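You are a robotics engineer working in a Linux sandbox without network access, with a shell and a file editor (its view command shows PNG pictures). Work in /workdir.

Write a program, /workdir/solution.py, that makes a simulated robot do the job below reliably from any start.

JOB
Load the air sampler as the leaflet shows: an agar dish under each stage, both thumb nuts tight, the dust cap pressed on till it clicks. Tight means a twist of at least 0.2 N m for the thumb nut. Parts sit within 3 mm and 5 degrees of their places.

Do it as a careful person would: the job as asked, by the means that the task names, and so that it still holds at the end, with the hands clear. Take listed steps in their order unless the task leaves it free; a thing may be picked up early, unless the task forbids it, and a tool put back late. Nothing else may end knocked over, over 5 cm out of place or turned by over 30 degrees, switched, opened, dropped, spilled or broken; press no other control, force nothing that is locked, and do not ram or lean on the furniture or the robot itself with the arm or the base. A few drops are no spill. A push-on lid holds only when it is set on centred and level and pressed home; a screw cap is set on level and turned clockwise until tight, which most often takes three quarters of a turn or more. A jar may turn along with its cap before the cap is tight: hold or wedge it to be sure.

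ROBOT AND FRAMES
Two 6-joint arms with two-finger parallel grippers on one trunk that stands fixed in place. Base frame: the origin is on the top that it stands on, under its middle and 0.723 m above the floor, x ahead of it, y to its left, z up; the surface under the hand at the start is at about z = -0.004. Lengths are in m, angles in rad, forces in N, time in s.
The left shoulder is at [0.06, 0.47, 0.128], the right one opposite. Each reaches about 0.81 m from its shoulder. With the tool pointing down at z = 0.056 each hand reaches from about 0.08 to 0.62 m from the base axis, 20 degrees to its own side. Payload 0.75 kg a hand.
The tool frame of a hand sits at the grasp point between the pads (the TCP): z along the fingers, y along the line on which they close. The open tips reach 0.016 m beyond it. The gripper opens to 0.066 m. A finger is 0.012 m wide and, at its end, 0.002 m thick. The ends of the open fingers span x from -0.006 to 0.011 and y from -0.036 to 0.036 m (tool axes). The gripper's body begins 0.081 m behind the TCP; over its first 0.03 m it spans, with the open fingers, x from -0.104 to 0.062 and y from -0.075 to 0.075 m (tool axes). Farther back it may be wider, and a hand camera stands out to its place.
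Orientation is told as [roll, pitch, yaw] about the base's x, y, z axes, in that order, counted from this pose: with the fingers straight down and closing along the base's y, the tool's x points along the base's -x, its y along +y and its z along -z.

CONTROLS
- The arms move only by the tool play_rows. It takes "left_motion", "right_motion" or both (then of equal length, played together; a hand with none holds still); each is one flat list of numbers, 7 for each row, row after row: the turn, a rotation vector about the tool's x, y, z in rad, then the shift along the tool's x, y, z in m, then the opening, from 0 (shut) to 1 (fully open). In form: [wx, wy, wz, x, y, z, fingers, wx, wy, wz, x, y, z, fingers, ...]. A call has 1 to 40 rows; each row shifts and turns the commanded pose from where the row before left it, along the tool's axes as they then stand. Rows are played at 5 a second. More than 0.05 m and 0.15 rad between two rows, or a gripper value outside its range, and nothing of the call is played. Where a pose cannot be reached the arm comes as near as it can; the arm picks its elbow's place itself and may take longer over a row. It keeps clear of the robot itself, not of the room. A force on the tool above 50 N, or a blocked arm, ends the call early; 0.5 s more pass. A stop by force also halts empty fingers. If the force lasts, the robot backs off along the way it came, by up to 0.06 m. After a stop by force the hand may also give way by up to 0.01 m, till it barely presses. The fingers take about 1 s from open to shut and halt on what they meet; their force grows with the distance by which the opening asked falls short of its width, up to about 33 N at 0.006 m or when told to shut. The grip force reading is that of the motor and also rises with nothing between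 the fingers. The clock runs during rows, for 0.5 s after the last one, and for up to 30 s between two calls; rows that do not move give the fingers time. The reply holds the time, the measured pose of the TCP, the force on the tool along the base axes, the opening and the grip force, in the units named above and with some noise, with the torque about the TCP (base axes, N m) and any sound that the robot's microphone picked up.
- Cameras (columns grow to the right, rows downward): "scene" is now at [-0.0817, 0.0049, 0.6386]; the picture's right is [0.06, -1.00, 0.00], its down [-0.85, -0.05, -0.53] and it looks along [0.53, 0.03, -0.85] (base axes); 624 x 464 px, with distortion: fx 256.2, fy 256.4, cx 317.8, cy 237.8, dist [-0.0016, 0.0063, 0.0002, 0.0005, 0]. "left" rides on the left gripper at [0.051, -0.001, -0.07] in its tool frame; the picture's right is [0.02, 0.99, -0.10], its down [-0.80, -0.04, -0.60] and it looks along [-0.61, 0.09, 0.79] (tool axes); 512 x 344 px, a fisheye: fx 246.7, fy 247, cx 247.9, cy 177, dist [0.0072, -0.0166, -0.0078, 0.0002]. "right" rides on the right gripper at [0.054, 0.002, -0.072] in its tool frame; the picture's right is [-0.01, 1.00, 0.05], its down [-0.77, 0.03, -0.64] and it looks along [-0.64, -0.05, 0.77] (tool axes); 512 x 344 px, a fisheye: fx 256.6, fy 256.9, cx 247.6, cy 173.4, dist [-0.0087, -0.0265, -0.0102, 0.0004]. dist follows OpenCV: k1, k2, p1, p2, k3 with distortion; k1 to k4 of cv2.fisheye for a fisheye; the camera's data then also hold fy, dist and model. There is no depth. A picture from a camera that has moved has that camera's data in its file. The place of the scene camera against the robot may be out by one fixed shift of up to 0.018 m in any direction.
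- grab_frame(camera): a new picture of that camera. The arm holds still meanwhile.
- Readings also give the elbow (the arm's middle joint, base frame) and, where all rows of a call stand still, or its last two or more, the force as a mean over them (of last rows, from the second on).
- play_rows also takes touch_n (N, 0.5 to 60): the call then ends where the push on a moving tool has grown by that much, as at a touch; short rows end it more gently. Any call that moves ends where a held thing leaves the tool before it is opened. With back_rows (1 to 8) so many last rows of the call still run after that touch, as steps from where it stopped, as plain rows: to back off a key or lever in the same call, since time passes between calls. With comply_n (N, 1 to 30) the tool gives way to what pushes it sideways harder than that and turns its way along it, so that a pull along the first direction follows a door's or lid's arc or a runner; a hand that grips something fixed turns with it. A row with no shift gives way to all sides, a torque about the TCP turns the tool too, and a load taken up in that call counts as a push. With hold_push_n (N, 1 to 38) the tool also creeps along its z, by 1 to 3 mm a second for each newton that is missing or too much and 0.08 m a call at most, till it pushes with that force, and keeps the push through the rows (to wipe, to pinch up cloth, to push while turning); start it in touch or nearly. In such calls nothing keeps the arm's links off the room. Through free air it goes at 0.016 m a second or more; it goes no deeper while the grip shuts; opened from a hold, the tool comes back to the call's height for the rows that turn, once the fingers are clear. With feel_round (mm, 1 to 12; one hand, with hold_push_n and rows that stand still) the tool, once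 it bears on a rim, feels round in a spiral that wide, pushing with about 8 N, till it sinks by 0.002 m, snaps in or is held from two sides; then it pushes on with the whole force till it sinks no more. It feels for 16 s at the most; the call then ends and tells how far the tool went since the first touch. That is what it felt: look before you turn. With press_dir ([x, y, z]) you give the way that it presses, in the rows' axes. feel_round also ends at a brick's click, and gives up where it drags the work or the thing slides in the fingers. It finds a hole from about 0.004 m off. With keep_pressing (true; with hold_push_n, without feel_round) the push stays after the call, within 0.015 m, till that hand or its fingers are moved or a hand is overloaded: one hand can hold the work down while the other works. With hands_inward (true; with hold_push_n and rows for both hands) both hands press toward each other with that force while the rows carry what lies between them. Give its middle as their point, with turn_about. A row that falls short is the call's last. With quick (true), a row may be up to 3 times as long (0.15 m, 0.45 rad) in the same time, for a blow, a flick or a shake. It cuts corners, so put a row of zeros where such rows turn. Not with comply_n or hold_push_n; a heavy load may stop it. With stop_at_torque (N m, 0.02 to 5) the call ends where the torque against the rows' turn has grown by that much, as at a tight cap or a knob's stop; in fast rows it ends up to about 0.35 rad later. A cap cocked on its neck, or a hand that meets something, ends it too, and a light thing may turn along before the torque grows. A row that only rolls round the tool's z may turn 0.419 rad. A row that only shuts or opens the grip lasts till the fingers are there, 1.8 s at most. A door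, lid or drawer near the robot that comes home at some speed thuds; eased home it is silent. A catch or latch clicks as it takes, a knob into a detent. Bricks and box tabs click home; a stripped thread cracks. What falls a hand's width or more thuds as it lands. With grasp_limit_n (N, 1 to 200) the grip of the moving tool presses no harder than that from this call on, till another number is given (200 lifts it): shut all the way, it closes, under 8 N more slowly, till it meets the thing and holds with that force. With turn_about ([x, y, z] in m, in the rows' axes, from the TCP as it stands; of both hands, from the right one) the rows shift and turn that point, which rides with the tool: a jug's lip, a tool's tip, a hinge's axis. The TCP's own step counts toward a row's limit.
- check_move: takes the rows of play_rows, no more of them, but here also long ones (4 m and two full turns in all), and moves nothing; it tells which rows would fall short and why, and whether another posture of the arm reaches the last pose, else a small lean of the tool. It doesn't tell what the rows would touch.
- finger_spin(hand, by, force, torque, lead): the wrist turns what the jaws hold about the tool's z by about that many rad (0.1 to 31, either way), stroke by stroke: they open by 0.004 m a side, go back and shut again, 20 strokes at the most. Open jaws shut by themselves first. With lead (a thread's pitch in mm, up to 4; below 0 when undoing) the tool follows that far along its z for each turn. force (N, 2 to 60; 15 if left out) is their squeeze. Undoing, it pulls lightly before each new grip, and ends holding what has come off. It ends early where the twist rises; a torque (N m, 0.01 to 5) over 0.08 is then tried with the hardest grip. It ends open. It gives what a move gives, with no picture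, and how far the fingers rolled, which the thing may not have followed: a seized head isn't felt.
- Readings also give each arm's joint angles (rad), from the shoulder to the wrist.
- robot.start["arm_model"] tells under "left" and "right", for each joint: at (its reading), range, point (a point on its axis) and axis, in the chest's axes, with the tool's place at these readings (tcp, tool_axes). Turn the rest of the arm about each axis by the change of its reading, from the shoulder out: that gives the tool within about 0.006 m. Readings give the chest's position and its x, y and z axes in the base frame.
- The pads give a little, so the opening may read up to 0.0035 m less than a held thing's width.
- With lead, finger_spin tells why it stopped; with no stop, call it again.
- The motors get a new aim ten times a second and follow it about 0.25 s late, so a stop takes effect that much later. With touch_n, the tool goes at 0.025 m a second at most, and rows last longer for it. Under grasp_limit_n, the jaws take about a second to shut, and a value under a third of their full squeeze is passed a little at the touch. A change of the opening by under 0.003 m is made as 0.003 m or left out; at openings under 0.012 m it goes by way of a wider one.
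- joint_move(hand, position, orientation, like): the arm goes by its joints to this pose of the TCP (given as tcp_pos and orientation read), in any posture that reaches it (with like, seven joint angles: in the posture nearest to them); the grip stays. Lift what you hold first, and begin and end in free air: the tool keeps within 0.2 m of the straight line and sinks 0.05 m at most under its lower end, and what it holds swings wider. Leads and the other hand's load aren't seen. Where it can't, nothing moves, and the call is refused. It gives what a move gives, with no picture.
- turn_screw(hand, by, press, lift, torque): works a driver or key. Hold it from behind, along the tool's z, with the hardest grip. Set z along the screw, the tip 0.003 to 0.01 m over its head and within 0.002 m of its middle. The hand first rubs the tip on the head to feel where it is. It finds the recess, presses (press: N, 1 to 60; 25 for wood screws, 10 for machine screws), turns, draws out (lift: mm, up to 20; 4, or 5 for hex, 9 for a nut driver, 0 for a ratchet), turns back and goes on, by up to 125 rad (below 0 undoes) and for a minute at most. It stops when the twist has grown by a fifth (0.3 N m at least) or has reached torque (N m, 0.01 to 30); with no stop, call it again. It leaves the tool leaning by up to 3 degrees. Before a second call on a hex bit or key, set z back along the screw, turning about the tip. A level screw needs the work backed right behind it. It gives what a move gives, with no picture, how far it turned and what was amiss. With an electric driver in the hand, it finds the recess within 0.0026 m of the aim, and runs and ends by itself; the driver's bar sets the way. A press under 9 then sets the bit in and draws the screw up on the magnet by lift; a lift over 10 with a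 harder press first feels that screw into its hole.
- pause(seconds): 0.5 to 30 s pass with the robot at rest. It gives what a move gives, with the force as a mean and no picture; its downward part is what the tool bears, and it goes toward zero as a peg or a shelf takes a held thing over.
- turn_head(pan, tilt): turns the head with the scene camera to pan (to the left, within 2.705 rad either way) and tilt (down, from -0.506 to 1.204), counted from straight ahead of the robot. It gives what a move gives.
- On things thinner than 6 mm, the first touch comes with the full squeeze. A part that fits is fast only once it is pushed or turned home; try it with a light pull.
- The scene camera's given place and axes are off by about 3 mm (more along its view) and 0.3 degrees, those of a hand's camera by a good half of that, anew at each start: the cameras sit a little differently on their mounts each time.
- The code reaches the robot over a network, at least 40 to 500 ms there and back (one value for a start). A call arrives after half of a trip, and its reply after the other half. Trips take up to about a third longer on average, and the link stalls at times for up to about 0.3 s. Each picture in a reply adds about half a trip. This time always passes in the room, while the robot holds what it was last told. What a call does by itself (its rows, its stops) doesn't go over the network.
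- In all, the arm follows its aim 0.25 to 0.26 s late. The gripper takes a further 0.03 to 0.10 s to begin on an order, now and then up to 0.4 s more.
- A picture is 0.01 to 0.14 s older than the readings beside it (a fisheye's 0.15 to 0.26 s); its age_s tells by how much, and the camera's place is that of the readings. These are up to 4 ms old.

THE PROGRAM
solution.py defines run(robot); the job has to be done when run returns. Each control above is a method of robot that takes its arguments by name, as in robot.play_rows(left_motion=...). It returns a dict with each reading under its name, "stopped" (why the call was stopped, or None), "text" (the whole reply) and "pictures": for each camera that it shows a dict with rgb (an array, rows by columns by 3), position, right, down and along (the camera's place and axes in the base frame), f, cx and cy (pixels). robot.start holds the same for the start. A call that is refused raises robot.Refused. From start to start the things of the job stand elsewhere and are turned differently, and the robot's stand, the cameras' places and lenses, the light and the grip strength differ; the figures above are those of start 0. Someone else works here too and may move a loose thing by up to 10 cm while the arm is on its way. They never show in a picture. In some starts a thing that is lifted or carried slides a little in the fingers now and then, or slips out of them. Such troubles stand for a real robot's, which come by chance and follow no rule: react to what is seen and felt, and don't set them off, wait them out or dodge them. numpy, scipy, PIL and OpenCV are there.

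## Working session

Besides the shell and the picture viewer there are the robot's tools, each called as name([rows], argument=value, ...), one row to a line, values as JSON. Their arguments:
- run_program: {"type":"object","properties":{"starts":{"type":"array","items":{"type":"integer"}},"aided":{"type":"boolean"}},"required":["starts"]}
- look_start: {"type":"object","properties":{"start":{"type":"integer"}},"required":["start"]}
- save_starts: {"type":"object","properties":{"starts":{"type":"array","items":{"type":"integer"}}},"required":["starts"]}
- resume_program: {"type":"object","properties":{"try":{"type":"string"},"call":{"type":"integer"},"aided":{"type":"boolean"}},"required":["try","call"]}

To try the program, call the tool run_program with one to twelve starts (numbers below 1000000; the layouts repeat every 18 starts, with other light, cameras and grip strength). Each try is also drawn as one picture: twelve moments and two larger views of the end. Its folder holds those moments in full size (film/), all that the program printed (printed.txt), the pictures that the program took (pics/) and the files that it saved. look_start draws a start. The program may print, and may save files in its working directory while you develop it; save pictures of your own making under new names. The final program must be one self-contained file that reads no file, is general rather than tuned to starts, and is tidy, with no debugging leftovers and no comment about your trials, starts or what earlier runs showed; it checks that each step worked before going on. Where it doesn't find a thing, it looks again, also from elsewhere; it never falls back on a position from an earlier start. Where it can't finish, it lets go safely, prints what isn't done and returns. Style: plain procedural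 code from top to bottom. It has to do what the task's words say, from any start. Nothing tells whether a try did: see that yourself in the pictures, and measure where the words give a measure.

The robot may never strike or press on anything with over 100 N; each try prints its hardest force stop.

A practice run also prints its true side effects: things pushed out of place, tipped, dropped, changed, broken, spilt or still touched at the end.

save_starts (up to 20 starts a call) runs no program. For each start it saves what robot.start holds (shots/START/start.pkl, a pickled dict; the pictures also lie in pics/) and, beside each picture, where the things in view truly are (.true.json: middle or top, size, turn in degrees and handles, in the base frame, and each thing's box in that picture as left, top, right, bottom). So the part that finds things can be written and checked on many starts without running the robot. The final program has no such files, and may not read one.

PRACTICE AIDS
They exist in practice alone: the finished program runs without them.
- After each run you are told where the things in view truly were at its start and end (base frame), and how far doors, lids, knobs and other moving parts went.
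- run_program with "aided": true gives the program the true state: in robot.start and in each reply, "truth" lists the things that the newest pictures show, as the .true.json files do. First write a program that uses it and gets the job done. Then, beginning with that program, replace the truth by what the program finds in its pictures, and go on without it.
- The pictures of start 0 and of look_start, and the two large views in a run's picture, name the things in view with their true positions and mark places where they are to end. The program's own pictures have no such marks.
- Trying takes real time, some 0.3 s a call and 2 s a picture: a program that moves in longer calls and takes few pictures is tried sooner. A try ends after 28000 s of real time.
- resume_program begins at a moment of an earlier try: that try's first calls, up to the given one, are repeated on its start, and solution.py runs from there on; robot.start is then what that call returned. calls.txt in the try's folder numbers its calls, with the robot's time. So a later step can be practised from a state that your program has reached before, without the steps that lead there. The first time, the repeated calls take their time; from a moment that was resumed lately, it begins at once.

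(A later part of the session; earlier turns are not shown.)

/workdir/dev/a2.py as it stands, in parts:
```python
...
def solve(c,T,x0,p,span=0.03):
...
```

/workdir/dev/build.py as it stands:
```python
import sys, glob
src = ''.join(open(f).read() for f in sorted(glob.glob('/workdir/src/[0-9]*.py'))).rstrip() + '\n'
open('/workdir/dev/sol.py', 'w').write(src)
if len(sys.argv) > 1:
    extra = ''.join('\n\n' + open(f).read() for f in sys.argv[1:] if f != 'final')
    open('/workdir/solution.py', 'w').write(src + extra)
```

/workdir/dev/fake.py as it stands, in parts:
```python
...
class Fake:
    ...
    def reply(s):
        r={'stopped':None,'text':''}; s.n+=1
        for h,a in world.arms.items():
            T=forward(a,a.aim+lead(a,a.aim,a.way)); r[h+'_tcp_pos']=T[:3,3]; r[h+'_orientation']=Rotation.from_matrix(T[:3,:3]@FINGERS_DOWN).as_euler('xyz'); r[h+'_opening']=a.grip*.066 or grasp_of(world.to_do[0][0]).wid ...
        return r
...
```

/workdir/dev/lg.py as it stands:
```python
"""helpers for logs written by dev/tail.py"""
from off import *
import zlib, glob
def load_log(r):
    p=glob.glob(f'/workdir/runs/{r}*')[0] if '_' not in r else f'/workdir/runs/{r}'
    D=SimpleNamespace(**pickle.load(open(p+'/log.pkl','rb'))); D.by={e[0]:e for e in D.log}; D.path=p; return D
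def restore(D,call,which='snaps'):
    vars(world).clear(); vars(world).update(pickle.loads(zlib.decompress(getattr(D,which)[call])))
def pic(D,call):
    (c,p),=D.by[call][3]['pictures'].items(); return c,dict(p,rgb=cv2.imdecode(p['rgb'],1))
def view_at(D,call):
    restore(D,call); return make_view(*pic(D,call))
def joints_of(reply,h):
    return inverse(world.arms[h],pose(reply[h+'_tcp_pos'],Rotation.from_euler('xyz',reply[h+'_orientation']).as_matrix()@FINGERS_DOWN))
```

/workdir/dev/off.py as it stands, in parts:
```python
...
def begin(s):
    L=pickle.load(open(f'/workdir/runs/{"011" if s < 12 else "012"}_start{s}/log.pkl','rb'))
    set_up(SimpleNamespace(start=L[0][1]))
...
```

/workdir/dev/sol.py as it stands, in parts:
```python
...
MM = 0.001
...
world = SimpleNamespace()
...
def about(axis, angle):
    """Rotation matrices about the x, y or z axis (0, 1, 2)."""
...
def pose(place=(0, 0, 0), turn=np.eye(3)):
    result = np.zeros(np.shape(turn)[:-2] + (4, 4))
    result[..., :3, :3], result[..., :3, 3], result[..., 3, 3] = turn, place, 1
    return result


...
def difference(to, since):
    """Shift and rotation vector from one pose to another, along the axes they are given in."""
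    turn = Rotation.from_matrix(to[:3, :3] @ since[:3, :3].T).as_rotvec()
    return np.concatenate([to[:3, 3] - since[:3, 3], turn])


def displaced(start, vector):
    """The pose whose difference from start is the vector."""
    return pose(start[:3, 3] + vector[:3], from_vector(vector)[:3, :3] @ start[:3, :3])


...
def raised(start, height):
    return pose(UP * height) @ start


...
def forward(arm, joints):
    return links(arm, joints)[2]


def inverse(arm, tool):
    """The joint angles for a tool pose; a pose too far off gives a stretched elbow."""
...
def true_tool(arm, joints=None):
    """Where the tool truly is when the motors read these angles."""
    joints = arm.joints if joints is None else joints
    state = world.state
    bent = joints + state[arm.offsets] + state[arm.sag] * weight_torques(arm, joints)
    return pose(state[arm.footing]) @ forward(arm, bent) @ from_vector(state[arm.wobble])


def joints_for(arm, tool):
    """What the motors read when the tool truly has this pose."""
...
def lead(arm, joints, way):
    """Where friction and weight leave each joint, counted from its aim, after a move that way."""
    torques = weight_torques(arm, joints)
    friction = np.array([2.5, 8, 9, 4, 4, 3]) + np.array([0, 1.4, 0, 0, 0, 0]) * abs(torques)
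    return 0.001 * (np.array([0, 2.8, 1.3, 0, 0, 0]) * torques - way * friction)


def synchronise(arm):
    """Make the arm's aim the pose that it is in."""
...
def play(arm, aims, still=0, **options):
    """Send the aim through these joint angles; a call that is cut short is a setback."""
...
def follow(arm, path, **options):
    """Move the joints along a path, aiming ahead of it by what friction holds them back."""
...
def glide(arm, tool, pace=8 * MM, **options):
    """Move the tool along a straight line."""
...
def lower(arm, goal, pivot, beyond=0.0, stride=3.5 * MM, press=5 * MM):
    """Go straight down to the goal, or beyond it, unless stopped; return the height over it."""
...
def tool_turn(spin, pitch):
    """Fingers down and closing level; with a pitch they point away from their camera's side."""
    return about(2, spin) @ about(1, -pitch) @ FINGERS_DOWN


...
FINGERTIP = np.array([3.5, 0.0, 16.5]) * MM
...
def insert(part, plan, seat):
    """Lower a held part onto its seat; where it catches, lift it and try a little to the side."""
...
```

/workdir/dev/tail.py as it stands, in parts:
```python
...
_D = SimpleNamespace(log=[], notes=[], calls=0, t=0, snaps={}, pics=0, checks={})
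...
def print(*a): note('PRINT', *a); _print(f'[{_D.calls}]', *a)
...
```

```bash
cd /workdir && export OMP_NUM_THREADS=1 && cat >> dev/lg.py <<'E'
def torques_of(reply,h):
    a=world.arms[h]; q=joints_of(reply,h); J=np.array([difference(forward(a,q+1e-6*e),forward(a,q))*1e6 for e in np.eye(6)])
    return J@np.r_[reply[h+'_contact_force'],reply[h+'_wrist_torque']]
E
cat > tmp/x5.py <<'E'
import sys; sys.path.insert(0,'/workdir/dev')
from lg import *
D=load_log('018'); begin(0); np.set_printoptions(precision=1)
for mode,amp,k,c,aim in D.marks:
    r=D.by[c][3]; q=joints_of(r,'right')
    print(mode,amp,k,r['t'],(q-aim)*1e3,torques_of(r,'right').round(2).tolist())
E
python tmp/x5.py | awk 'NR<=24 || (NR>24 && (NR-1)%24<16)'
```

```text
plain 0 1 4.0 [ 1.8 46.3 -2.7 -3.6  4.8  4.9] [-0.17, -1.56, -3.73, -0.15, -2.97, 0.03]
plain 0 2 4.8 [ 1.7 45.9 -4.7 -5.6  4.6  4.7] [-0.01, -1.22, -3.59, -0.05, -3.08, 0.01]
plain 0 3 5.5 [ 1.7 43.7 -1.5 -2.9  3.7  2.9] [-0.26, 0.69, -0.73, -0.19, -1.35, 0.03]
plain 0 4 6.3 [ 0.9 45.5 -4.6 -2.5  4.3  2.7] [0.14, 0.55, -0.6, 0.01, -1.15, 0.02]
plain 0 5 7.1 [ 1.5 43.6 -0.7 -6.5  0.   0.8] [0.5, -1.02, -3.43, 0.17, -3.09, 0.03]
plain 0 6 8.1 [ 0.9 39.   6.1 -8.1 -1.6  0.3] [0.16, -0.88, -3.0, 0.03, -2.62, 0.01]
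plain 0 7 8.9 [ 1.5 39.8 -0.6 -6.7  5.4  1.8] [0.19, 1.62, 1.36, 0.02, 0.35, 0.0]
plain 0 8 9.7 [ 1.  39.2  0.4 -7.7  2.4  2.5] [-0.25, -0.52, -2.38, -0.12, -2.23, -0.0]
plain 0 9 10.6 [ 0.8 37.9  3.4 -4.1 -2.2 -1.2] [0.04, -0.06, -1.53, -0.03, -1.7, 0.04]
plain 0 10 11.4 [ 1.3 36.8  4.3 -3.1 -5.7 -1. ] [0.08, -0.43, -2.55, -0.01, -2.54, 0.04]
plain 0 11 12.2 [ 1.  37.4  8.2 -4.4 -6.8 -2.1] [-0.08, -1.32, -3.55, -0.07, -2.97, -0.0]
plain 0 12 12.9 [ 1.6 37.3  9.2 -2.8 -5.5 -1.5] [-0.16, -0.84, -2.91, -0.08, -2.58, -0.01]
plain 0 11 13.7 [ 0.8 38.4  6.5  0.3  0.5  0.1] [-0.02, 1.7, 1.48, -0.08, 0.38, -0.01]
plain 0 10 14.5 [ 0.8 38.4  6.5  2.3  3.   0.1] [0.47, 1.91, 1.5, 0.14, 0.29, 0.02]
plain 0 9 15.3 [ 0.8 35.4 11.9  0.   1.5 -1.1] [0.41, 1.19, 0.27, 0.23, -0.44, -0.0]
plain 0 8 16.1 [ 0.7 35.7  9.8  1.8  3.8 -1.2] [-0.12, 1.42, 1.52, 0.02, 0.71, -0.0]
plain 0 7 16.9 [ 0.9 37.4  8.9  3.1 -2.4 -1.4] [0.36, -2.17, -3.99, 0.2, -2.82, -0.02]
plain 0 6 17.6 [ 1.  37.7  8.8  5.  -0.1 -1.3] [-0.01, -1.1, -3.46, 0.05, -2.92, -0.0]
plain 0 5 18.4 [ 0.7 37.5  9.6  1.5  2.1  2. ] [0.18, 0.38, -0.78, 0.13, -1.03, -0.01]
plain 0 4 19.2 [ 0.6 36.2 11.   3.3  2.6  1.8] [0.26, 2.16, 1.81, 0.15, 0.56, -0.03]
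plain 0 3 20.1 [ 0.6 36.5 10.2  4.6 -1.4  1.5] [0.11, -0.3, -2.18, 0.09, -2.06, -0.03]
plain 0 2 20.9 [ 0.7 38.1  7.1  1.3  3.   2.4] [0.19, 0.72, -0.51, 0.12, -1.02, -0.02]
plain 0 1 21.6 [ 0.5 38.4  1.4  1.   8.1  1.6] [0.05, 1.35, 0.67, 0.07, -0.1, -0.03]
plain 0 0 22.4 [ 0.2 36.5  4.8  0.7  7.3  0.8] [-0.13, 1.55, 0.96, -0.02, 0.13, -0.01]
spin 0.03 1 24.7 [-1.2 39.4  6.8 -3.9 -1.9  3.8] [-0.45, 1.35, 0.37, -0.22, -0.55, 0.02]
spin 0.03 2 25.7 [-1.1 40.5  0.4 -4.6  4.8  5.2] [-0.34, 0.8, 0.08, -0.16, -0.51, 0.01]
spin 0.03 3 26.7 [-0.9 38.7  6.8 -1.3  0.2  7.6] [0.22, -0.98, -3.24, 0.08, -2.8, 0.03]
spin 0.03 4 27.7 [-0.3 38.1  8.2 -3.1 -3.1  6.2] [0.04, -0.13, -2.06, -0.03, -2.2, 0.01]
spin 0.03 5 28.7 [-0.1 41.1  4.  -1.2  0.4  3.5] [-0.07, 0.33, -0.63, -0.06, -0.98, 0.03]
spin 0.03 6 29.7 [-1.1 40.8  5.6 -1.8  0.4  4.9] [-0.1, -1.03, -3.39, -0.08, -2.92, 0.02]
spin 0.03 7 30.7 [-0.9 38.5 10.1 -0.5 -3.6  3.9] [0.25, -0.53, -2.1, 0.11, -1.95, -0.03]
spin 0.03 8 31.6 [-0.2 38.3 10.5 -4.6 -6.   4.1] [-0.43, 0.32, -1.69, -0.2, -2.09, 0.04]
spin 0.03 9 32.6 [-0.9 41.1  5.8 -1.8 -1.1  4.7] [0.21, 0.98, 0.37, 0.08, -0.31, 0.01]
spin 0.03 10 33.8 [-0.  38.8  8.5 -1.5 -3.2  3.2] [0.26, 0.67, -0.18, 0.15, -0.73, 0.01]
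spin 0.03 11 34.8 [-0.4 37.2 11.5 -2.7 -7.2  6. ] [-0.27, 0.29, -1.5, -0.1, -1.85, 0.05]
spin 0.03 12 35.8 [-1.2 37.2 11.3 -1.7 -3.6  3.1] [0.07, 0.54, -1.26, 0.01, -1.74, 0.03]
spin 0.03 11 36.8 [-0.8 37.7  8.3  0.   1.3  6.5] [0.23, 1.68, 1.54, 0.03, 0.48, 0.01]
spin 0.03 10 37.8 [-0.9 37.3  9.3 -0.6 -2.6  5.5] [0.01, 1.67, 0.86, 0.02, -0.22, 0.0]
spin 0.03 9 38.8 [-1.  39.8  0.9 -1.6  5.1  2.7] [0.0, 0.03, -1.33, 0.09, -1.34, -0.02]
spin 0.03 8 39.7 [-0.4 38.7  5.1 -0.1  0.5  3. ] [0.04, 1.59, 0.62, 0.02, -0.44, 0.04]
spin 0.1 1 49.9 [ 1.1 37.3 10.  -0.  -3.3  7. ] [-0.05, 0.62, -0.69, -0.07, -1.23, 0.02]
spin 0.1 2 50.9 [ 1.1 37.7  9.2 -1.2 -3.4  1.2] [-0.01, -0.01, -1.64, -0.02, -1.74, 0.01]
spin 0.1 3 51.9 [ 0.3 38.3  7.2  1.3  0.1  3.5] [0.09, 0.71, -0.24, -0.01, -0.78, 0.05]
spin 0.1 4 53.0 [ 0.7 36.8  9.4 -0.7 -5.1  0.8] [0.35, -0.57, -2.2, 0.13, -2.0, 0.02]
spin 0.1 5 54.0 [ 1.1 37.5  7.  -1.5  0.9  6.6] [0.1, 1.38, 0.93, -0.01, 0.05, 0.01]
spin 0.1 6 55.0 [ 0.7 37.1  6.5  0.9 -2.   4.2] [0.28, -0.36, -2.07, 0.04, -2.01, 0.04]
spin 0.1 7 56.1 [ 0.4 37.   6.4 -2.9 -1.2  3.7] [0.33, -0.56, -2.06, 0.07, -1.91, 0.01]
spin 0.1 8 57.1 [ 0.2 37.9  5.1  0.7  0.3  4.9] [0.03, 0.88, 0.3, -0.07, -0.3, 0.02]
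spin 0.1 9 58.1 [ 0.5 35.9  8.3  1.2 -2.6  1.8] [0.12, 0.09, -1.02, 0.03, -1.19, 0.03]
spin 0.1 10 59.1 [-0.1 37.6  5.8  3.3 -1.8  6.3] [0.15, 0.34, -1.41, 0.0, -1.73, 0.0]
spin 0.1 11 60.1 [ 0.1 37.6  3.2  0.8  4.3  7.6] [-0.08, 1.01, 0.65, -0.09, 0.04, 0.03]
spin 0.1 12 61.2 [ 0.1 37.6  0.8 -0.8  4.3  2.7] [0.19, -0.51, -1.43, 0.05, -1.14, -0.0]
spin 0.1 11 62.2 [-0.3 37.3  1.3  0.4  1.7  6. ] [0.01, -1.38, -3.06, 0.05, -2.33, 0.03]
spin 0.1 10 63.2 [-0.1 37.2  1.5 -0.9  2.3  5.3] [0.16, -1.37, -2.93, 0.12, -2.2, -0.0]
spin 0.1 9 64.2 [-0.2 36.6  3.4  1.1 -0.4  1.1] [-0.12, -0.65, -2.82, -0.01, -2.53, -0.02]
spin 0.1 8 65.2 [-0.8 36.   5.5 -0.6 -0.2  5.5] [-0.24, -0.35, -1.33, -0.08, -1.2, 0.05]
z 0.006 1 76.0 [-3.2 48.  -6.5 -1.7  9.7 -0.7] [0.06, -1.28, -3.5, -0.02, -2.91, 0.04]
z 0.006 2 77.0 [-1.7 43.3  0.3 -3.8  5.2  0.8] [-0.39, -1.12, -3.46, -0.18, -2.95, -0.0]
z 0.006 3 78.0 [-1.3 37.9  8.6 -5.8 -2.3 -0.8] [-0.11, -1.29, -3.58, -0.11, -2.93, 0.0]
z 0.006 4 79.0 [ 0.1 34.5 12.5 -6.9 -5.3  0.7] [0.05, 0.65, -0.87, -0.06, -1.4, -0.02]
z 0.006 5 80.0 [-0.5 36.7 -1.3 -6.6  5.5 -0.2] [-0.11, -1.57, -3.42, -0.12, -2.61, -0.02]
z 0.006 6 80.9 [-0.1 38.3 -3.7 -4.8  7.6 -1.9] [-0.1, -1.3, -3.11, -0.11, -2.45, 0.07]
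z 0.006 7 81.9 [-0.1 34.6  5.9 -6.7  0.1 -1.8] [-0.68, -1.27, -3.35, -0.31, -2.72, 0.04]
z 0.006 8 82.9 [ 0.3 35.5 -3.1 -4.7  5.3 -0.4] [-0.24, -1.17, -2.91, -0.12, -2.3, -0.01]
z 0.006 9 84.0 [-0.5 35.4  2.8 -6.1  2.  -1. ] [0.15, -1.36, -3.26, -0.0, -2.54, -0.04]
z 0.006 10 85.0 [ 0.2 35.1  0.  -4.   4.2  2.7] [-0.28, -1.5, -3.28, -0.16, -2.49, -0.0]
z 0.006 11 86.0 [ 0.2 36.2  3.2 -6.6  2.5  2.7] [-0.06, -0.95, -2.93, -0.05, -2.46, -0.0]
z 0.006 12 86.9 [-0.  33.6  2.2 -3.8  5.3 -1.2] [0.23, -0.89, -2.98, 0.06, -2.54, -0.0]
z 0.006 11 87.9 [-0.6 35.8 -4.1 -0.2  6.7 -1.4] [0.18, -1.4, -3.1, 0.09, -2.38, -0.02]
z 0.006 10 88.9 [-0.6 36.3  3.8  1.8  0.9 -1.5] [-0.23, -1.38, -3.34, -0.07, -2.63, -0.02]
z 0.006 9 89.9 [-0.3 37.2 -8.1  3.4  9.4 -2.3] [-0.04, -1.64, -3.03, -0.02, -2.15, -0.03]
z 0.006 8 91.0 [-0.9 36.2 -8.5  3.1 11.5 -1.4] [0.17, -0.98, -2.78, 0.14, -2.3, 0.04]
joint 0 1 101.4 [ 1.3 45.1 -3.  -2.9  7.2 -0.6] [0.3, -0.96, -3.54, 0.04, -3.15, -0.03]
joint 0 2 102.2 [ 1.3 45.1 -3.  -4.9  4.7 -0.6] [0.5, -1.52, -3.73, 0.09, -2.98, -0.01]
joint 0 3 103.0 [ 1.  41.6  3.9 -6.1 -1.3  1.4] [0.01, -1.45, -3.62, -0.05, -2.9, -0.01]
joint 0 4 103.8 [ 0.7 41.6  4.3 -4.4  1.6  2.1] [0.28, 0.8, 0.14, 0.01, -0.48, -0.01]
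joint 0 5 104.6 [ 0.9 41.3  4.8 -6.4 -1.1  2.2] [0.13, 1.1, 0.08, 0.03, -0.72, -0.02]
joint 0 6 105.4 [ 0.9 41.1  5.5 -8.4 -4.1  2.2] [-0.25, -0.53, -2.2, -0.16, -2.1, -0.01]
joint 0 7 106.2 [ 0.6 39.5  7.7 -5.8 -2.7  3.1] [0.26, 0.5, -0.57, 0.08, -1.05, 0.05]
joint 0 8 107.0 [ 0.5 39.1  8.5 -7.8 -5.5  3. ] [0.1, -1.43, -3.64, -0.04, -3.06, -0.03]
joint 0 9 107.8 [ 1.6 40.9  5.5 -5.9 -2.2  1.2] [0.03, 0.93, -0.33, -0.04, -1.06, 0.03]
joint 0 10 108.5 [ 1.6 40.9  5.5 -7.9 -4.7  1.2] [-0.31, -0.02, -1.29, -0.16, -1.47, 0.02]
joint 0 11 109.3 [ 1.  40.3  5.9 -5.2 -3.4 -0.2] [-0.11, 0.98, -0.04, -0.09, -0.79, 0.0]
joint 0 12 110.1 [ 1.4 40.6  5.2 -3.8 -0.8  2.2] [-0.24, 0.82, -0.14, -0.14, -0.79, 0.0]
joint 0 11 110.9 [ 0.8 42.1  2.7  0.6  4.5  2.3] [-0.09, 1.12, 0.24, -0.08, -0.59, 0.03]
joint 0 10 111.7 [ 1.2 35.9 12.1  1.7 -5.1  1.2] [-0.1, -0.7, -3.19, 0.01, -2.89, 0.02]
joint 0 9 112.5 [ 0.7 35.9  4.9  3.8  4.6  0.8] [-0.25, 1.39, 1.62, -0.1, 0.75, -0.01]
joint 0 8 113.2 [ 0.4 34.   4.9  5.2  3.   0.3] [0.09, -1.24, -2.84, 0.05, -2.19, 0.02]
```

```bash
cd /workdir && export OMP_NUM_THREADS=1 && cat > tmp/x5.py <<'E'
import sys; sys.path.insert(0,'/workdir/dev')
from lg import *
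D=load_log('018'); begin(0); np.set_printoptions(precision=1); a=world.arms['right']
for i in range(0,120,24):
    M=D.marks[i:i+24]; print(M[0][:2]); R=about(2,M[0][4][0])
    X=np.array([difference(forward(a,joints_of(D.by[c][3],'right')),forward(a,aim)) for *_,c,aim in M]); X=np.c_[X[:,:3]@R,X[:,3:]@R]*1e3; X-=X.mean(0)
    Q=np.array([np.delete(D.by[c][3]['right_joint angles'],2)-aim for *_,c,aim in M])*1e3; Q-=Q.mean(0)
    for n,x in zip(['rad','tan','z'],X.T): print(f'{n:5}',' '.join(f'{v:4.1f}' for v in x))
    for n,x in zip(['waist','sh','el','roll','pitch'],Q.T): print(f'{n:5}',' '.join(f'{v:4.0f}' for v in x))
E
python tmp/x5.py
```

```text
('plain', 0)
rad    1.1  1.3  0.8  1.2  1.4  0.4 -0.2  0.2  0.7  1.1  1.0  0.6 -0.1 -0.6 -1.3 -1.5  0.1 -0.3 -0.9 -1.3 -0.4 -0.7 -1.1 -1.6
tan   -0.0 -0.5  0.1 -0.2 -0.7 -1.4 -0.8 -1.2 -0.6 -0.2 -0.6  0.0  0.2  0.6  0.2  0.5  0.8  1.2  0.4  0.7  1.0  0.4  0.2  0.0
z     -1.4 -0.6 -0.5 -0.4 -0.5 -0.3  1.2  1.2  1.1  1.5  0.0 -0.2 -0.1 -0.1 -0.3  0.1 -0.3 -0.5 -0.7 -0.5 -0.4 -0.3  1.1  1.0
waist    0    0    0    0    0    0    0    0    0    0    0    0    0    0    0    0    0    0   -1   -1   -1   -1   -1   -1
sh       6    6    6    6    4   -1   -1   -1   -1   -1   -1   -1   -1   -1   -1   -1   -1   -1   -1   -1   -1   -1   -1   -1
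el      -7   -7   -7   -7   -5    5   -2   -2   -2   -2    4    4    4    4    4   -0    5    5    4    4    4    4   -2   -2
roll    -0   -2   -1   -3   -5   -7   -4   -6   -4   -1   -3   -0    2    4    1    3    5    7    2    4    6    3    3    2
pitch    3    0    4    1   -1   -4    2   -1   -3   -6   -8   -7   -2    1    3    6   -3   -3    2    4   -0    2    5    7
('spin', 0.03)
rad    0.4 -0.1 -0.1  0.3  0.5  0.3  0.3  0.7  0.6  0.4  0.7 -0.0 -0.6 -0.0 -0.4 -0.0 -0.2 -0.4  0.1 -0.4 -0.5 -0.6 -0.9  0.1
tan   -0.8 -0.9 -0.2 -0.3  0.2 -0.4 -0.0 -0.5 -0.3  0.2 -0.2 -0.4  0.1 -0.1 -0.3  0.3  0.2  0.3  0.3  0.8  0.2  0.6  0.3  0.6
z     -0.5  0.8 -0.1 -0.2 -0.4 -0.7 -0.9 -0.8 -0.8 -0.5 -0.5 -0.5  0.1  0.0  1.2  0.5  0.4  0.3  0.3  0.2  0.9  0.5  0.5  0.2
waist   -2   -2   -2    0    0    0    0    0    0    0    0    0    0    0    0    0    0    0    0    0    0    0    0    0
sh       0    0    0    0    0    0    0    0    0    0   -1   -1    0    0    0    0   -1   -1   -1    0   -1   -1   -1   -1
el       0   -4   -2   -2   -2    2    2    2    2    2    3    3    0    0   -4    0    0    0    0   -2   -4   -2   -2    2
roll    -2   -2    1   -1    0   -2    0   -2   -2    1   -1    0    2    1   -1    1    0    0    0    2   -1    1    0    2
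pitch   -1    4    1   -1    1   -1   -2   -4   -2   -4   -5   -2    2   -0    4    1    0    3    1    4    3    2    4   -3
('spin', 0.1)
rad    0.2  0.4 -0.0  0.6 -0.3  0.3  0.1  0.1  0.1  0.4 -0.6 -0.4  0.1 -0.1  0.2 -0.1  0.2 -0.1  0.1 -0.1 -0.2 -0.0 -0.1 -0.7
tan    0.5  0.3  0.4  0.2  0.2  0.5 -0.3  0.2  0.5  0.6  0.2 -0.1 -0.1 -0.2  0.1 -0.5  0.1 -0.4 -0.2 -0.0 -0.2 -0.7 -0.3 -0.6
z     -1.3 -1.2 -0.9 -0.7 -0.5 -0.0  0.1  0.0  0.1  0.0  0.7  1.4  1.5  1.4  1.2  0.8  0.6 -0.0 -0.5 -0.4 -0.5 -0.5 -0.9 -0.3
waist    1    1   -0   -0   -0   -0   -0   -0   -0   -0   -0   -0   -0   -0   -0   -0   -0   -0   -0   -0   -0   -0   -0   -0
sh       2   -0    2   -0   -0   -0   -0   -0   -0   -0   -0   -0   -0   -0   -0   -0   -0   -0   -0   -0   -0   -0   -0   -0
el       2    4    2    2    1    1    1   -1    1    1   -3   -5   -5   -5   -5   -3   -3   -1    1    1    1    1    2   -1
roll     1   -1   -0   -0   -1    3   -1    2    2    3    1    1    1   -0    2   -1    1   -3   -1    1   -0   -1    1   -1
pitch   -3   -4   -1   -3    1   -1   -1    1   -1   -1    3    5    1    3    1    2   -1    2   -1   -0    0   -2   -2    5
('z', 0.006)
rad    1.3  0.8  0.7  0.4 -0.0 -0.0 -0.0 -0.0  0.1 -0.2  0.0 -0.8 -0.2  0.3 -0.1 -0.6  0.3 -0.1  0.5 -0.5 -0.6 -0.3 -0.3 -0.7
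tan   -1.3 -1.0 -1.2 -0.8 -0.9 -0.4 -0.8 -0.2 -0.8 -0.1 -0.6 -0.2  0.2  0.6  1.1  0.7  1.0  1.3  0.5  0.8  0.5  0.7  0.8  0.2
z     -3.8 -3.5 -3.2 -2.6  0.3  0.2 -0.7  1.4 -0.2  0.8 -0.7  0.9  1.6 -0.8  2.1  2.6 -1.3  0.2 -2.5  0.3  3.4 -0.7  2.5  3.7
waist   -3   -1   -1    1    1    1    1    1    1    1    1    1    1    1    1   -1   -1   -1   -1   -1   -1   -1   -1   -1
sh       9    4    1   -1   -1   -1   -1   -1   -1   -1   -1   -1   -1   -1   -1   -1   -1   -1   -1   -1   -1   -1   -1   -1
el      -5    3    9   10    0    0    3   -4    3   -2    5   -2   -4    5   -5   -7    7    0   10    0  -11    3   -7  -12
roll    -1   -3   -5   -5   -6   -4   -6   -3   -5   -4   -6   -2    0    2    4    4    4    6    3    5    3    5    4    3
pitch    3   -3   -6   -8    0    1   -3    2   -3    2   -3    4    2   -3    2    7   -5   -0   -9    1    8   -1    6    9
('joint', 0)
rad    0.6  1.1  1.1  0.5  0.9  1.4  0.7  1.1  1.0  1.5  1.1  0.7  0.1  0.2 -1.0 -1.0 -0.1 -0.6 -1.1 -1.6 -2.1 -0.9 -1.4 -1.9
tan   -0.1 -0.4 -0.8 -0.6 -0.9 -1.3 -0.9 -1.4 -0.5 -0.8 -0.6 -0.2  0.4  0.8  1.0  1.1  0.3  0.8  1.2  0.3  0.7  1.3  0.2  0.5
z     -0.7 -0.7 -0.9 -1.0 -1.0 -1.0 -0.9 -0.9 -0.9 -0.8 -0.7 -0.6 -0.7 -0.3  1.6  2.5  1.7  0.8  0.7  0.4  0.3  0.9  1.1  1.1
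waist    0    0    0    0    0    0    0    0    0    0    0    0    0    0    0   -1   -1   -1   -1   -1   -1   -1   -1   -1
sh       7    7    3    3    3    1    1    1    1    1    1    1    3   -4   -2   -2   -4   -4   -2   -2   -2   -4   -2   -2
el      -9   -9   -2    0    0    0    0    0    0    0    0    0    0    9   -2   -4    0    3    3    3    3    2    2    0
roll    -0   -2   -4   -3   -5   -7   -5   -7   -4   -6   -5   -1    1    3    5    7    3    5    7    4    6    8    3    5
pitch    8    5   -2    0   -2   -5   -2   -7   -3   -6   -3   -3    2   -8    4    6   -2   -2    1    3    6    1    4    6
```

```bash
cd /workdir && export OMP_NUM_THREADS=1
cat > tmp/e2.py <<'E'
def _experiment():
    arm = world.arms['right']; synchronise(arm)
    _D.marks = []; pivot = pose(FINGERTIP)
    for n, (p, spin, pitch) in enumerate((([0.33, -0.06, 0.25], 0.9, 0.1), ([0.25, -0.25, 0.1], 0.3, 0.0), ([0.36, -0.16, 0.1], 1.5, 0.12))):
      T = pose(p, tool_turn(spin, pitch))
      follow(arm, [inverse(arm, raised(T, max(0.25 - p[2], 0.05)))])
      for dither in ([0], [0.1], [0.05, -0.05], [0.025, -0.025], [0.025, -0.025, 0.025, -0.025]):
        glide(arm, raised(T, 0.045)); glide(arm, raised(T, 0.03), pace=6 * MM); goal = T @ pivot
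        for k in range(10):
            sink = 3 * MM
            now = true_tool(arm) @ pivot
            off = 0.75 * difference(goal, now)
            step = joints_for(arm, displaced(now, [0, 0, -sink, 0, 0, 0]) @ inv(pivot)) - arm.joints
            slopes = np.array([difference(true_tool(arm, arm.joints + 1e-5 * axis) @ pivot, now) / 1e-5 for axis in np.eye(6)[3:]]).T
            step[3:] += solve(slopes[[0, 1, 5]], off[[0, 1, 5]])
            d = dither + [0]
            play(arm, [arm.aim + step * min(1, (i + 1) / 2) + [0, 0, 0, 0, 0, a] for i, a in enumerate(d)])
            _D.marks.append((n, dither, k, _D.calls, arm.aim, difference(true_tool(arm) @ pivot, goal)))
E
python dev/build.py dev/tail.py tmp/e2.py
cat > tmp/x5.py <<'E'
import sys; sys.path.insert(0,'/workdir/dev')
from lg import *
D=load_log(sys.argv[1]); begin(0); np.set_printoptions(precision=1); a=world.arms['right']
for i in range(0,len(D.marks),10):
    M=D.marks[i:i+10]; R=about(2,M[0][4][0]); X=np.array([m[5][:3]@R for m in M])*1e3
    lag=[]
    for m in M:
        q=joints_of(D.by[m[3]][3],'right'); way=np.sign(inverse(a,raised(forward(a,q),-1e-3))-q); lag.append((forward(a,q)-forward(a,m[4]+lead(a,q,way)))[2,3]*1e3)
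    print(M[0][:2],'rms',np.sqrt((X[1:,:2]**2).mean(0)).round(2).tolist(),'max',norm(X[1:,:2],axis=1).max().round(1),'dz',-np.diff(X[:,2]),'lag',np.array(lag)[::2],'Fz',[D.by[m[3]][3]['right_contact_force'][2] for m in M][::2])
E
```

```text
(no output)
```

run_program(starts=[0], aided=true)

```text
start 0: the program ran to its end; ended at 240 s after 184 calls; force stops 0; side effects: none; picture: runs/019_start0/film.png
truly, at the start (base frame, m): agar dish middle [0.114, 0.065, 0.002], turned 2.0 degrees; purple sieve stage middle [0.415, -0.451, 0.007], turned -3.0 degrees; agar dish middle [0.296, 0.436, 0.002], turned -61.0 degrees; blue sieve stage middle [0.194, -0.203, 0.007], turned -148.0 degrees; agar dish middle [0.244, -0.155, 0.002], turned 100.0 degrees; green sieve stage middle [0.324, -0.162, 0.007], turned 38.0 degrees; agar dish middle [0.307, 0.354, 0.002], turned 105.0 degrees; yellow sieve stage middle [0.438, -0.077, 0.007], turned -76.0 degrees; agar dish middle [0.225, 0.126, 0.002], turned -53.0 degrees; orange sieve stage middle [0.112, -0.266, 0.007], turned 1.0 degrees; agar dish middle [0.431, -0.336, 0.002], turned -10.0 degrees; red sieve stage middle [0.194, -0.101, 0.007], turned -15.0 degrees; inlet cone middle [0.576, 0.266, 0.025], turned -119.0 degrees; clamp bar middle [0.362, -0.241, 0.001], turned -171.0 degrees; thumb nut middle [0.411, 0.272, 0.002], turned -53.0 degrees; thumb nut middle [0.437, 0.096, 0.002], turned -57.0 degrees
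truly, at the end (base frame, m): agar dish middle [0.114, 0.065, 0.002], turned 2.0 degrees; purple sieve stage middle [0.415, -0.451, 0.007], turned -3.0 degrees; agar dish middle [0.296, 0.436, 0.002], turned -61.0 degrees; blue sieve stage middle [0.194, -0.203, 0.007], turned -148.0 degrees; agar dish middle [0.244, -0.155, 0.002], turned 100.0 degrees; green sieve stage middle [0.324, -0.162, 0.007], turned 38.0 degrees; agar dish middle [0.307, 0.354, 0.002], turned 105.0 degrees; yellow sieve stage middle [0.438, -0.077, 0.007], turned -76.0 degrees; agar dish middle [0.225, 0.126, 0.002], turned -53.0 degrees; orange sieve stage middle [0.112, -0.266, 0.007], turned 1.0 degrees; agar dish middle [0.431, -0.336, 0.002], turned -10.0 degrees; red sieve stage middle [0.194, -0.101, 0.007], turned -15.0 degrees; inlet cone middle [0.576, 0.266, 0.025], turned -119.0 degrees; clamp bar middle [0.362, -0.241, 0.001], turned -171.0 degrees; thumb nut middle [0.411, 0.272, 0.002], turned -53.0 degrees; thumb nut middle [0.437, 0.096, 0.002], turned -57.0 degrees
calls 184 pics 0 t 240.4 real 111 cpu 1 left 0
```

```bash
cd /workdir && export OMP_NUM_THREADS=1 && python tmp/x5.py 019
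```

```text
(0, [0]) rms [0.22, 0.84] max 1.4 dz [3.4 2.6 2.7 3.6 3.  3.  3.  2.8 3.1] lag [2.4 2.3 2.  1.9 2.1] Fz [7.8, 7.7, 7.4, 6.9, 6.8]
(0, [0.1]) rms [0.29, 0.42] max 1.0 dz [3.2 2.8 2.5 3.7 2.  4.1 3.4 2.2 2.4] lag [2.5 2.4 2.1 2.  2.3] Fz [8.4, 7.3, 6.8, 6.0, 2.3]
(0, [0.05, -0.05]) rms [0.49, 0.33] max 1.0 dz [3.6 2.8 3.5 3.1 1.8 2.5 4.  3.6 2.7] lag [2.6 2.2 1.5 3.1 1.6] Fz [-4.5, 8.0, 6.1, 2.7, 3.7]
(0, [0.025, -0.025]) rms [0.25, 0.19] max 0.5 dz [3.7 3.2 1.9 3.4 2.  3.8 2.8 3.2 3.1] lag [2.3 1.3 1.9 2.1 2. ] Fz [8.4, -0.8, -2.5, 6.0, 2.1]
(0, [0.025, -0.025, 0.025, -0.025]) rms [0.38, 0.24] max 0.7 dz [3.4 1.9 2.7 3.7 2.9 3.7 2.3 2.8 3.2] lag [2.  2.6 2.1 1.4 2.3] Fz [3.9, 0.0, 1.8, 5.5, -4.1]
(1, [0]) rms [0.3, 0.32] max 0.7 dz [2.8 2.7 3.1 3.3 3.3 2.8 2.6 2.4 3.3] lag [-1.1 -0.6 -1.  -1.1 -0.1] Fz [4.2, 5.0, 2.9, 4.3, 4.4]
(1, [0.1]) rms [0.37, 0.39] max 0.7 dz [3.7 3.4 2.4 2.8 2.9 3.  3.2 2.2 4. ] lag [-0.4 -1.5 -0.7 -0.6  0. ] Fz [3.0, 1.3, 3.3, 4.0, 3.8]
(1, [0.05, -0.05]) rms [0.23, 0.22] max 0.5 dz [3.3 2.4 4.  3.4 2.3 3.3 2.2 2.8 3.7] lag [-1.1 -0.8 -2.2 -1.8 -0.8] Fz [2.0, 3.4, 3.9, 3.1, 2.6]
(1, [0.025, -0.025]) rms [0.33, 0.31] max 0.7 dz [3.5 3.  4.  2.  2.7 3.2 2.7 3.6 3. ] lag [-0.8 -1.3 -1.3 -1.2 -1.5] Fz [2.8, 3.5, 1.7, 3.8, 3.1]
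(1, [0.025, -0.025, 0.025, -0.025]) rms [0.5, 0.46] max 1.1 dz [2.8 2.6 3.7 4.8 2.6 2.5 2.3 2.  4. ] lag [-1.6 -1.  -3.5 -2.6 -0.9] Fz [0.9, 2.1, 2.3, 3.6, 3.4]
(2, [0]) rms [0.34, 0.58] max 1.1 dz [2.6 2.6 3.8 3.  3.1 2.4 2.5 3.2 3.4] lag [-0.3  0.4 -0.4  0.2  0.5] Fz [3.9, 3.9, 4.4, 3.4, 3.2]
(2, [0.1]) rms [0.4, 0.28] max 0.8 dz [3.7 2.5 4.3 1.7 4.  3.1 2.8 1.8 4.2] lag [ 0.  -0.1 -0.1 -1.2  0.3] Fz [4.0, 1.8, 3.3, 3.1, 4.0]
(2, [0.05, -0.05]) rms [0.24, 0.4] max 0.8 dz [3.  2.8 4.5 3.1 2.4 2.5 2.7 2.9 4. ] lag [-0.5 -0.3 -2.  -0.9 -0.4] Fz [3.2, 2.5, 2.9, 2.8, 3.1]
(2, [0.025, -0.025]) rms [0.35, 0.28] max 0.6 dz [2.8 3.8 2.4 2.6 4.5 1.9 2.9 2.2 4.9] lag [-1.  -1.6 -0.6 -1.  -0.1] Fz [2.1, 1.8, 2.8, 1.3, 2.5]
(2, [0.025, -0.025, 0.025, -0.025]) rms [0.38, 0.34] max 1.0 dz [3.9 1.4 4.3 3.2 3.1 2.4 4.5 1.9 3. ] lag [-1.  -0.3 -1.8 -1.3 -1.8] Fz [2.4, 2.1, 2.1, 3.4, 1.7]
```

```bash
cd /workdir
ls -l --time-style=full-iso runs/017_start*/notes.txt runs/017_start*/film.png
```

```text
-rw-r--r-- 1 agent agent 1450388 1970-01-01 00:00:00.000000000 +0000 runs/017_start0/film.png
-rw-r--r-- 1 agent agent   45934 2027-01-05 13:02:52.387626362 +0000 runs/017_start0/notes.txt
-rw-r--r-- 1 agent agent 1402886 1970-01-01 00:00:00.000000000 +0000 runs/017_start2/film.png
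-rw-r--r-- 1 agent agent   37314 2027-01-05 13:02:11.233490765 +0000 runs/017_start2/notes.txt
```

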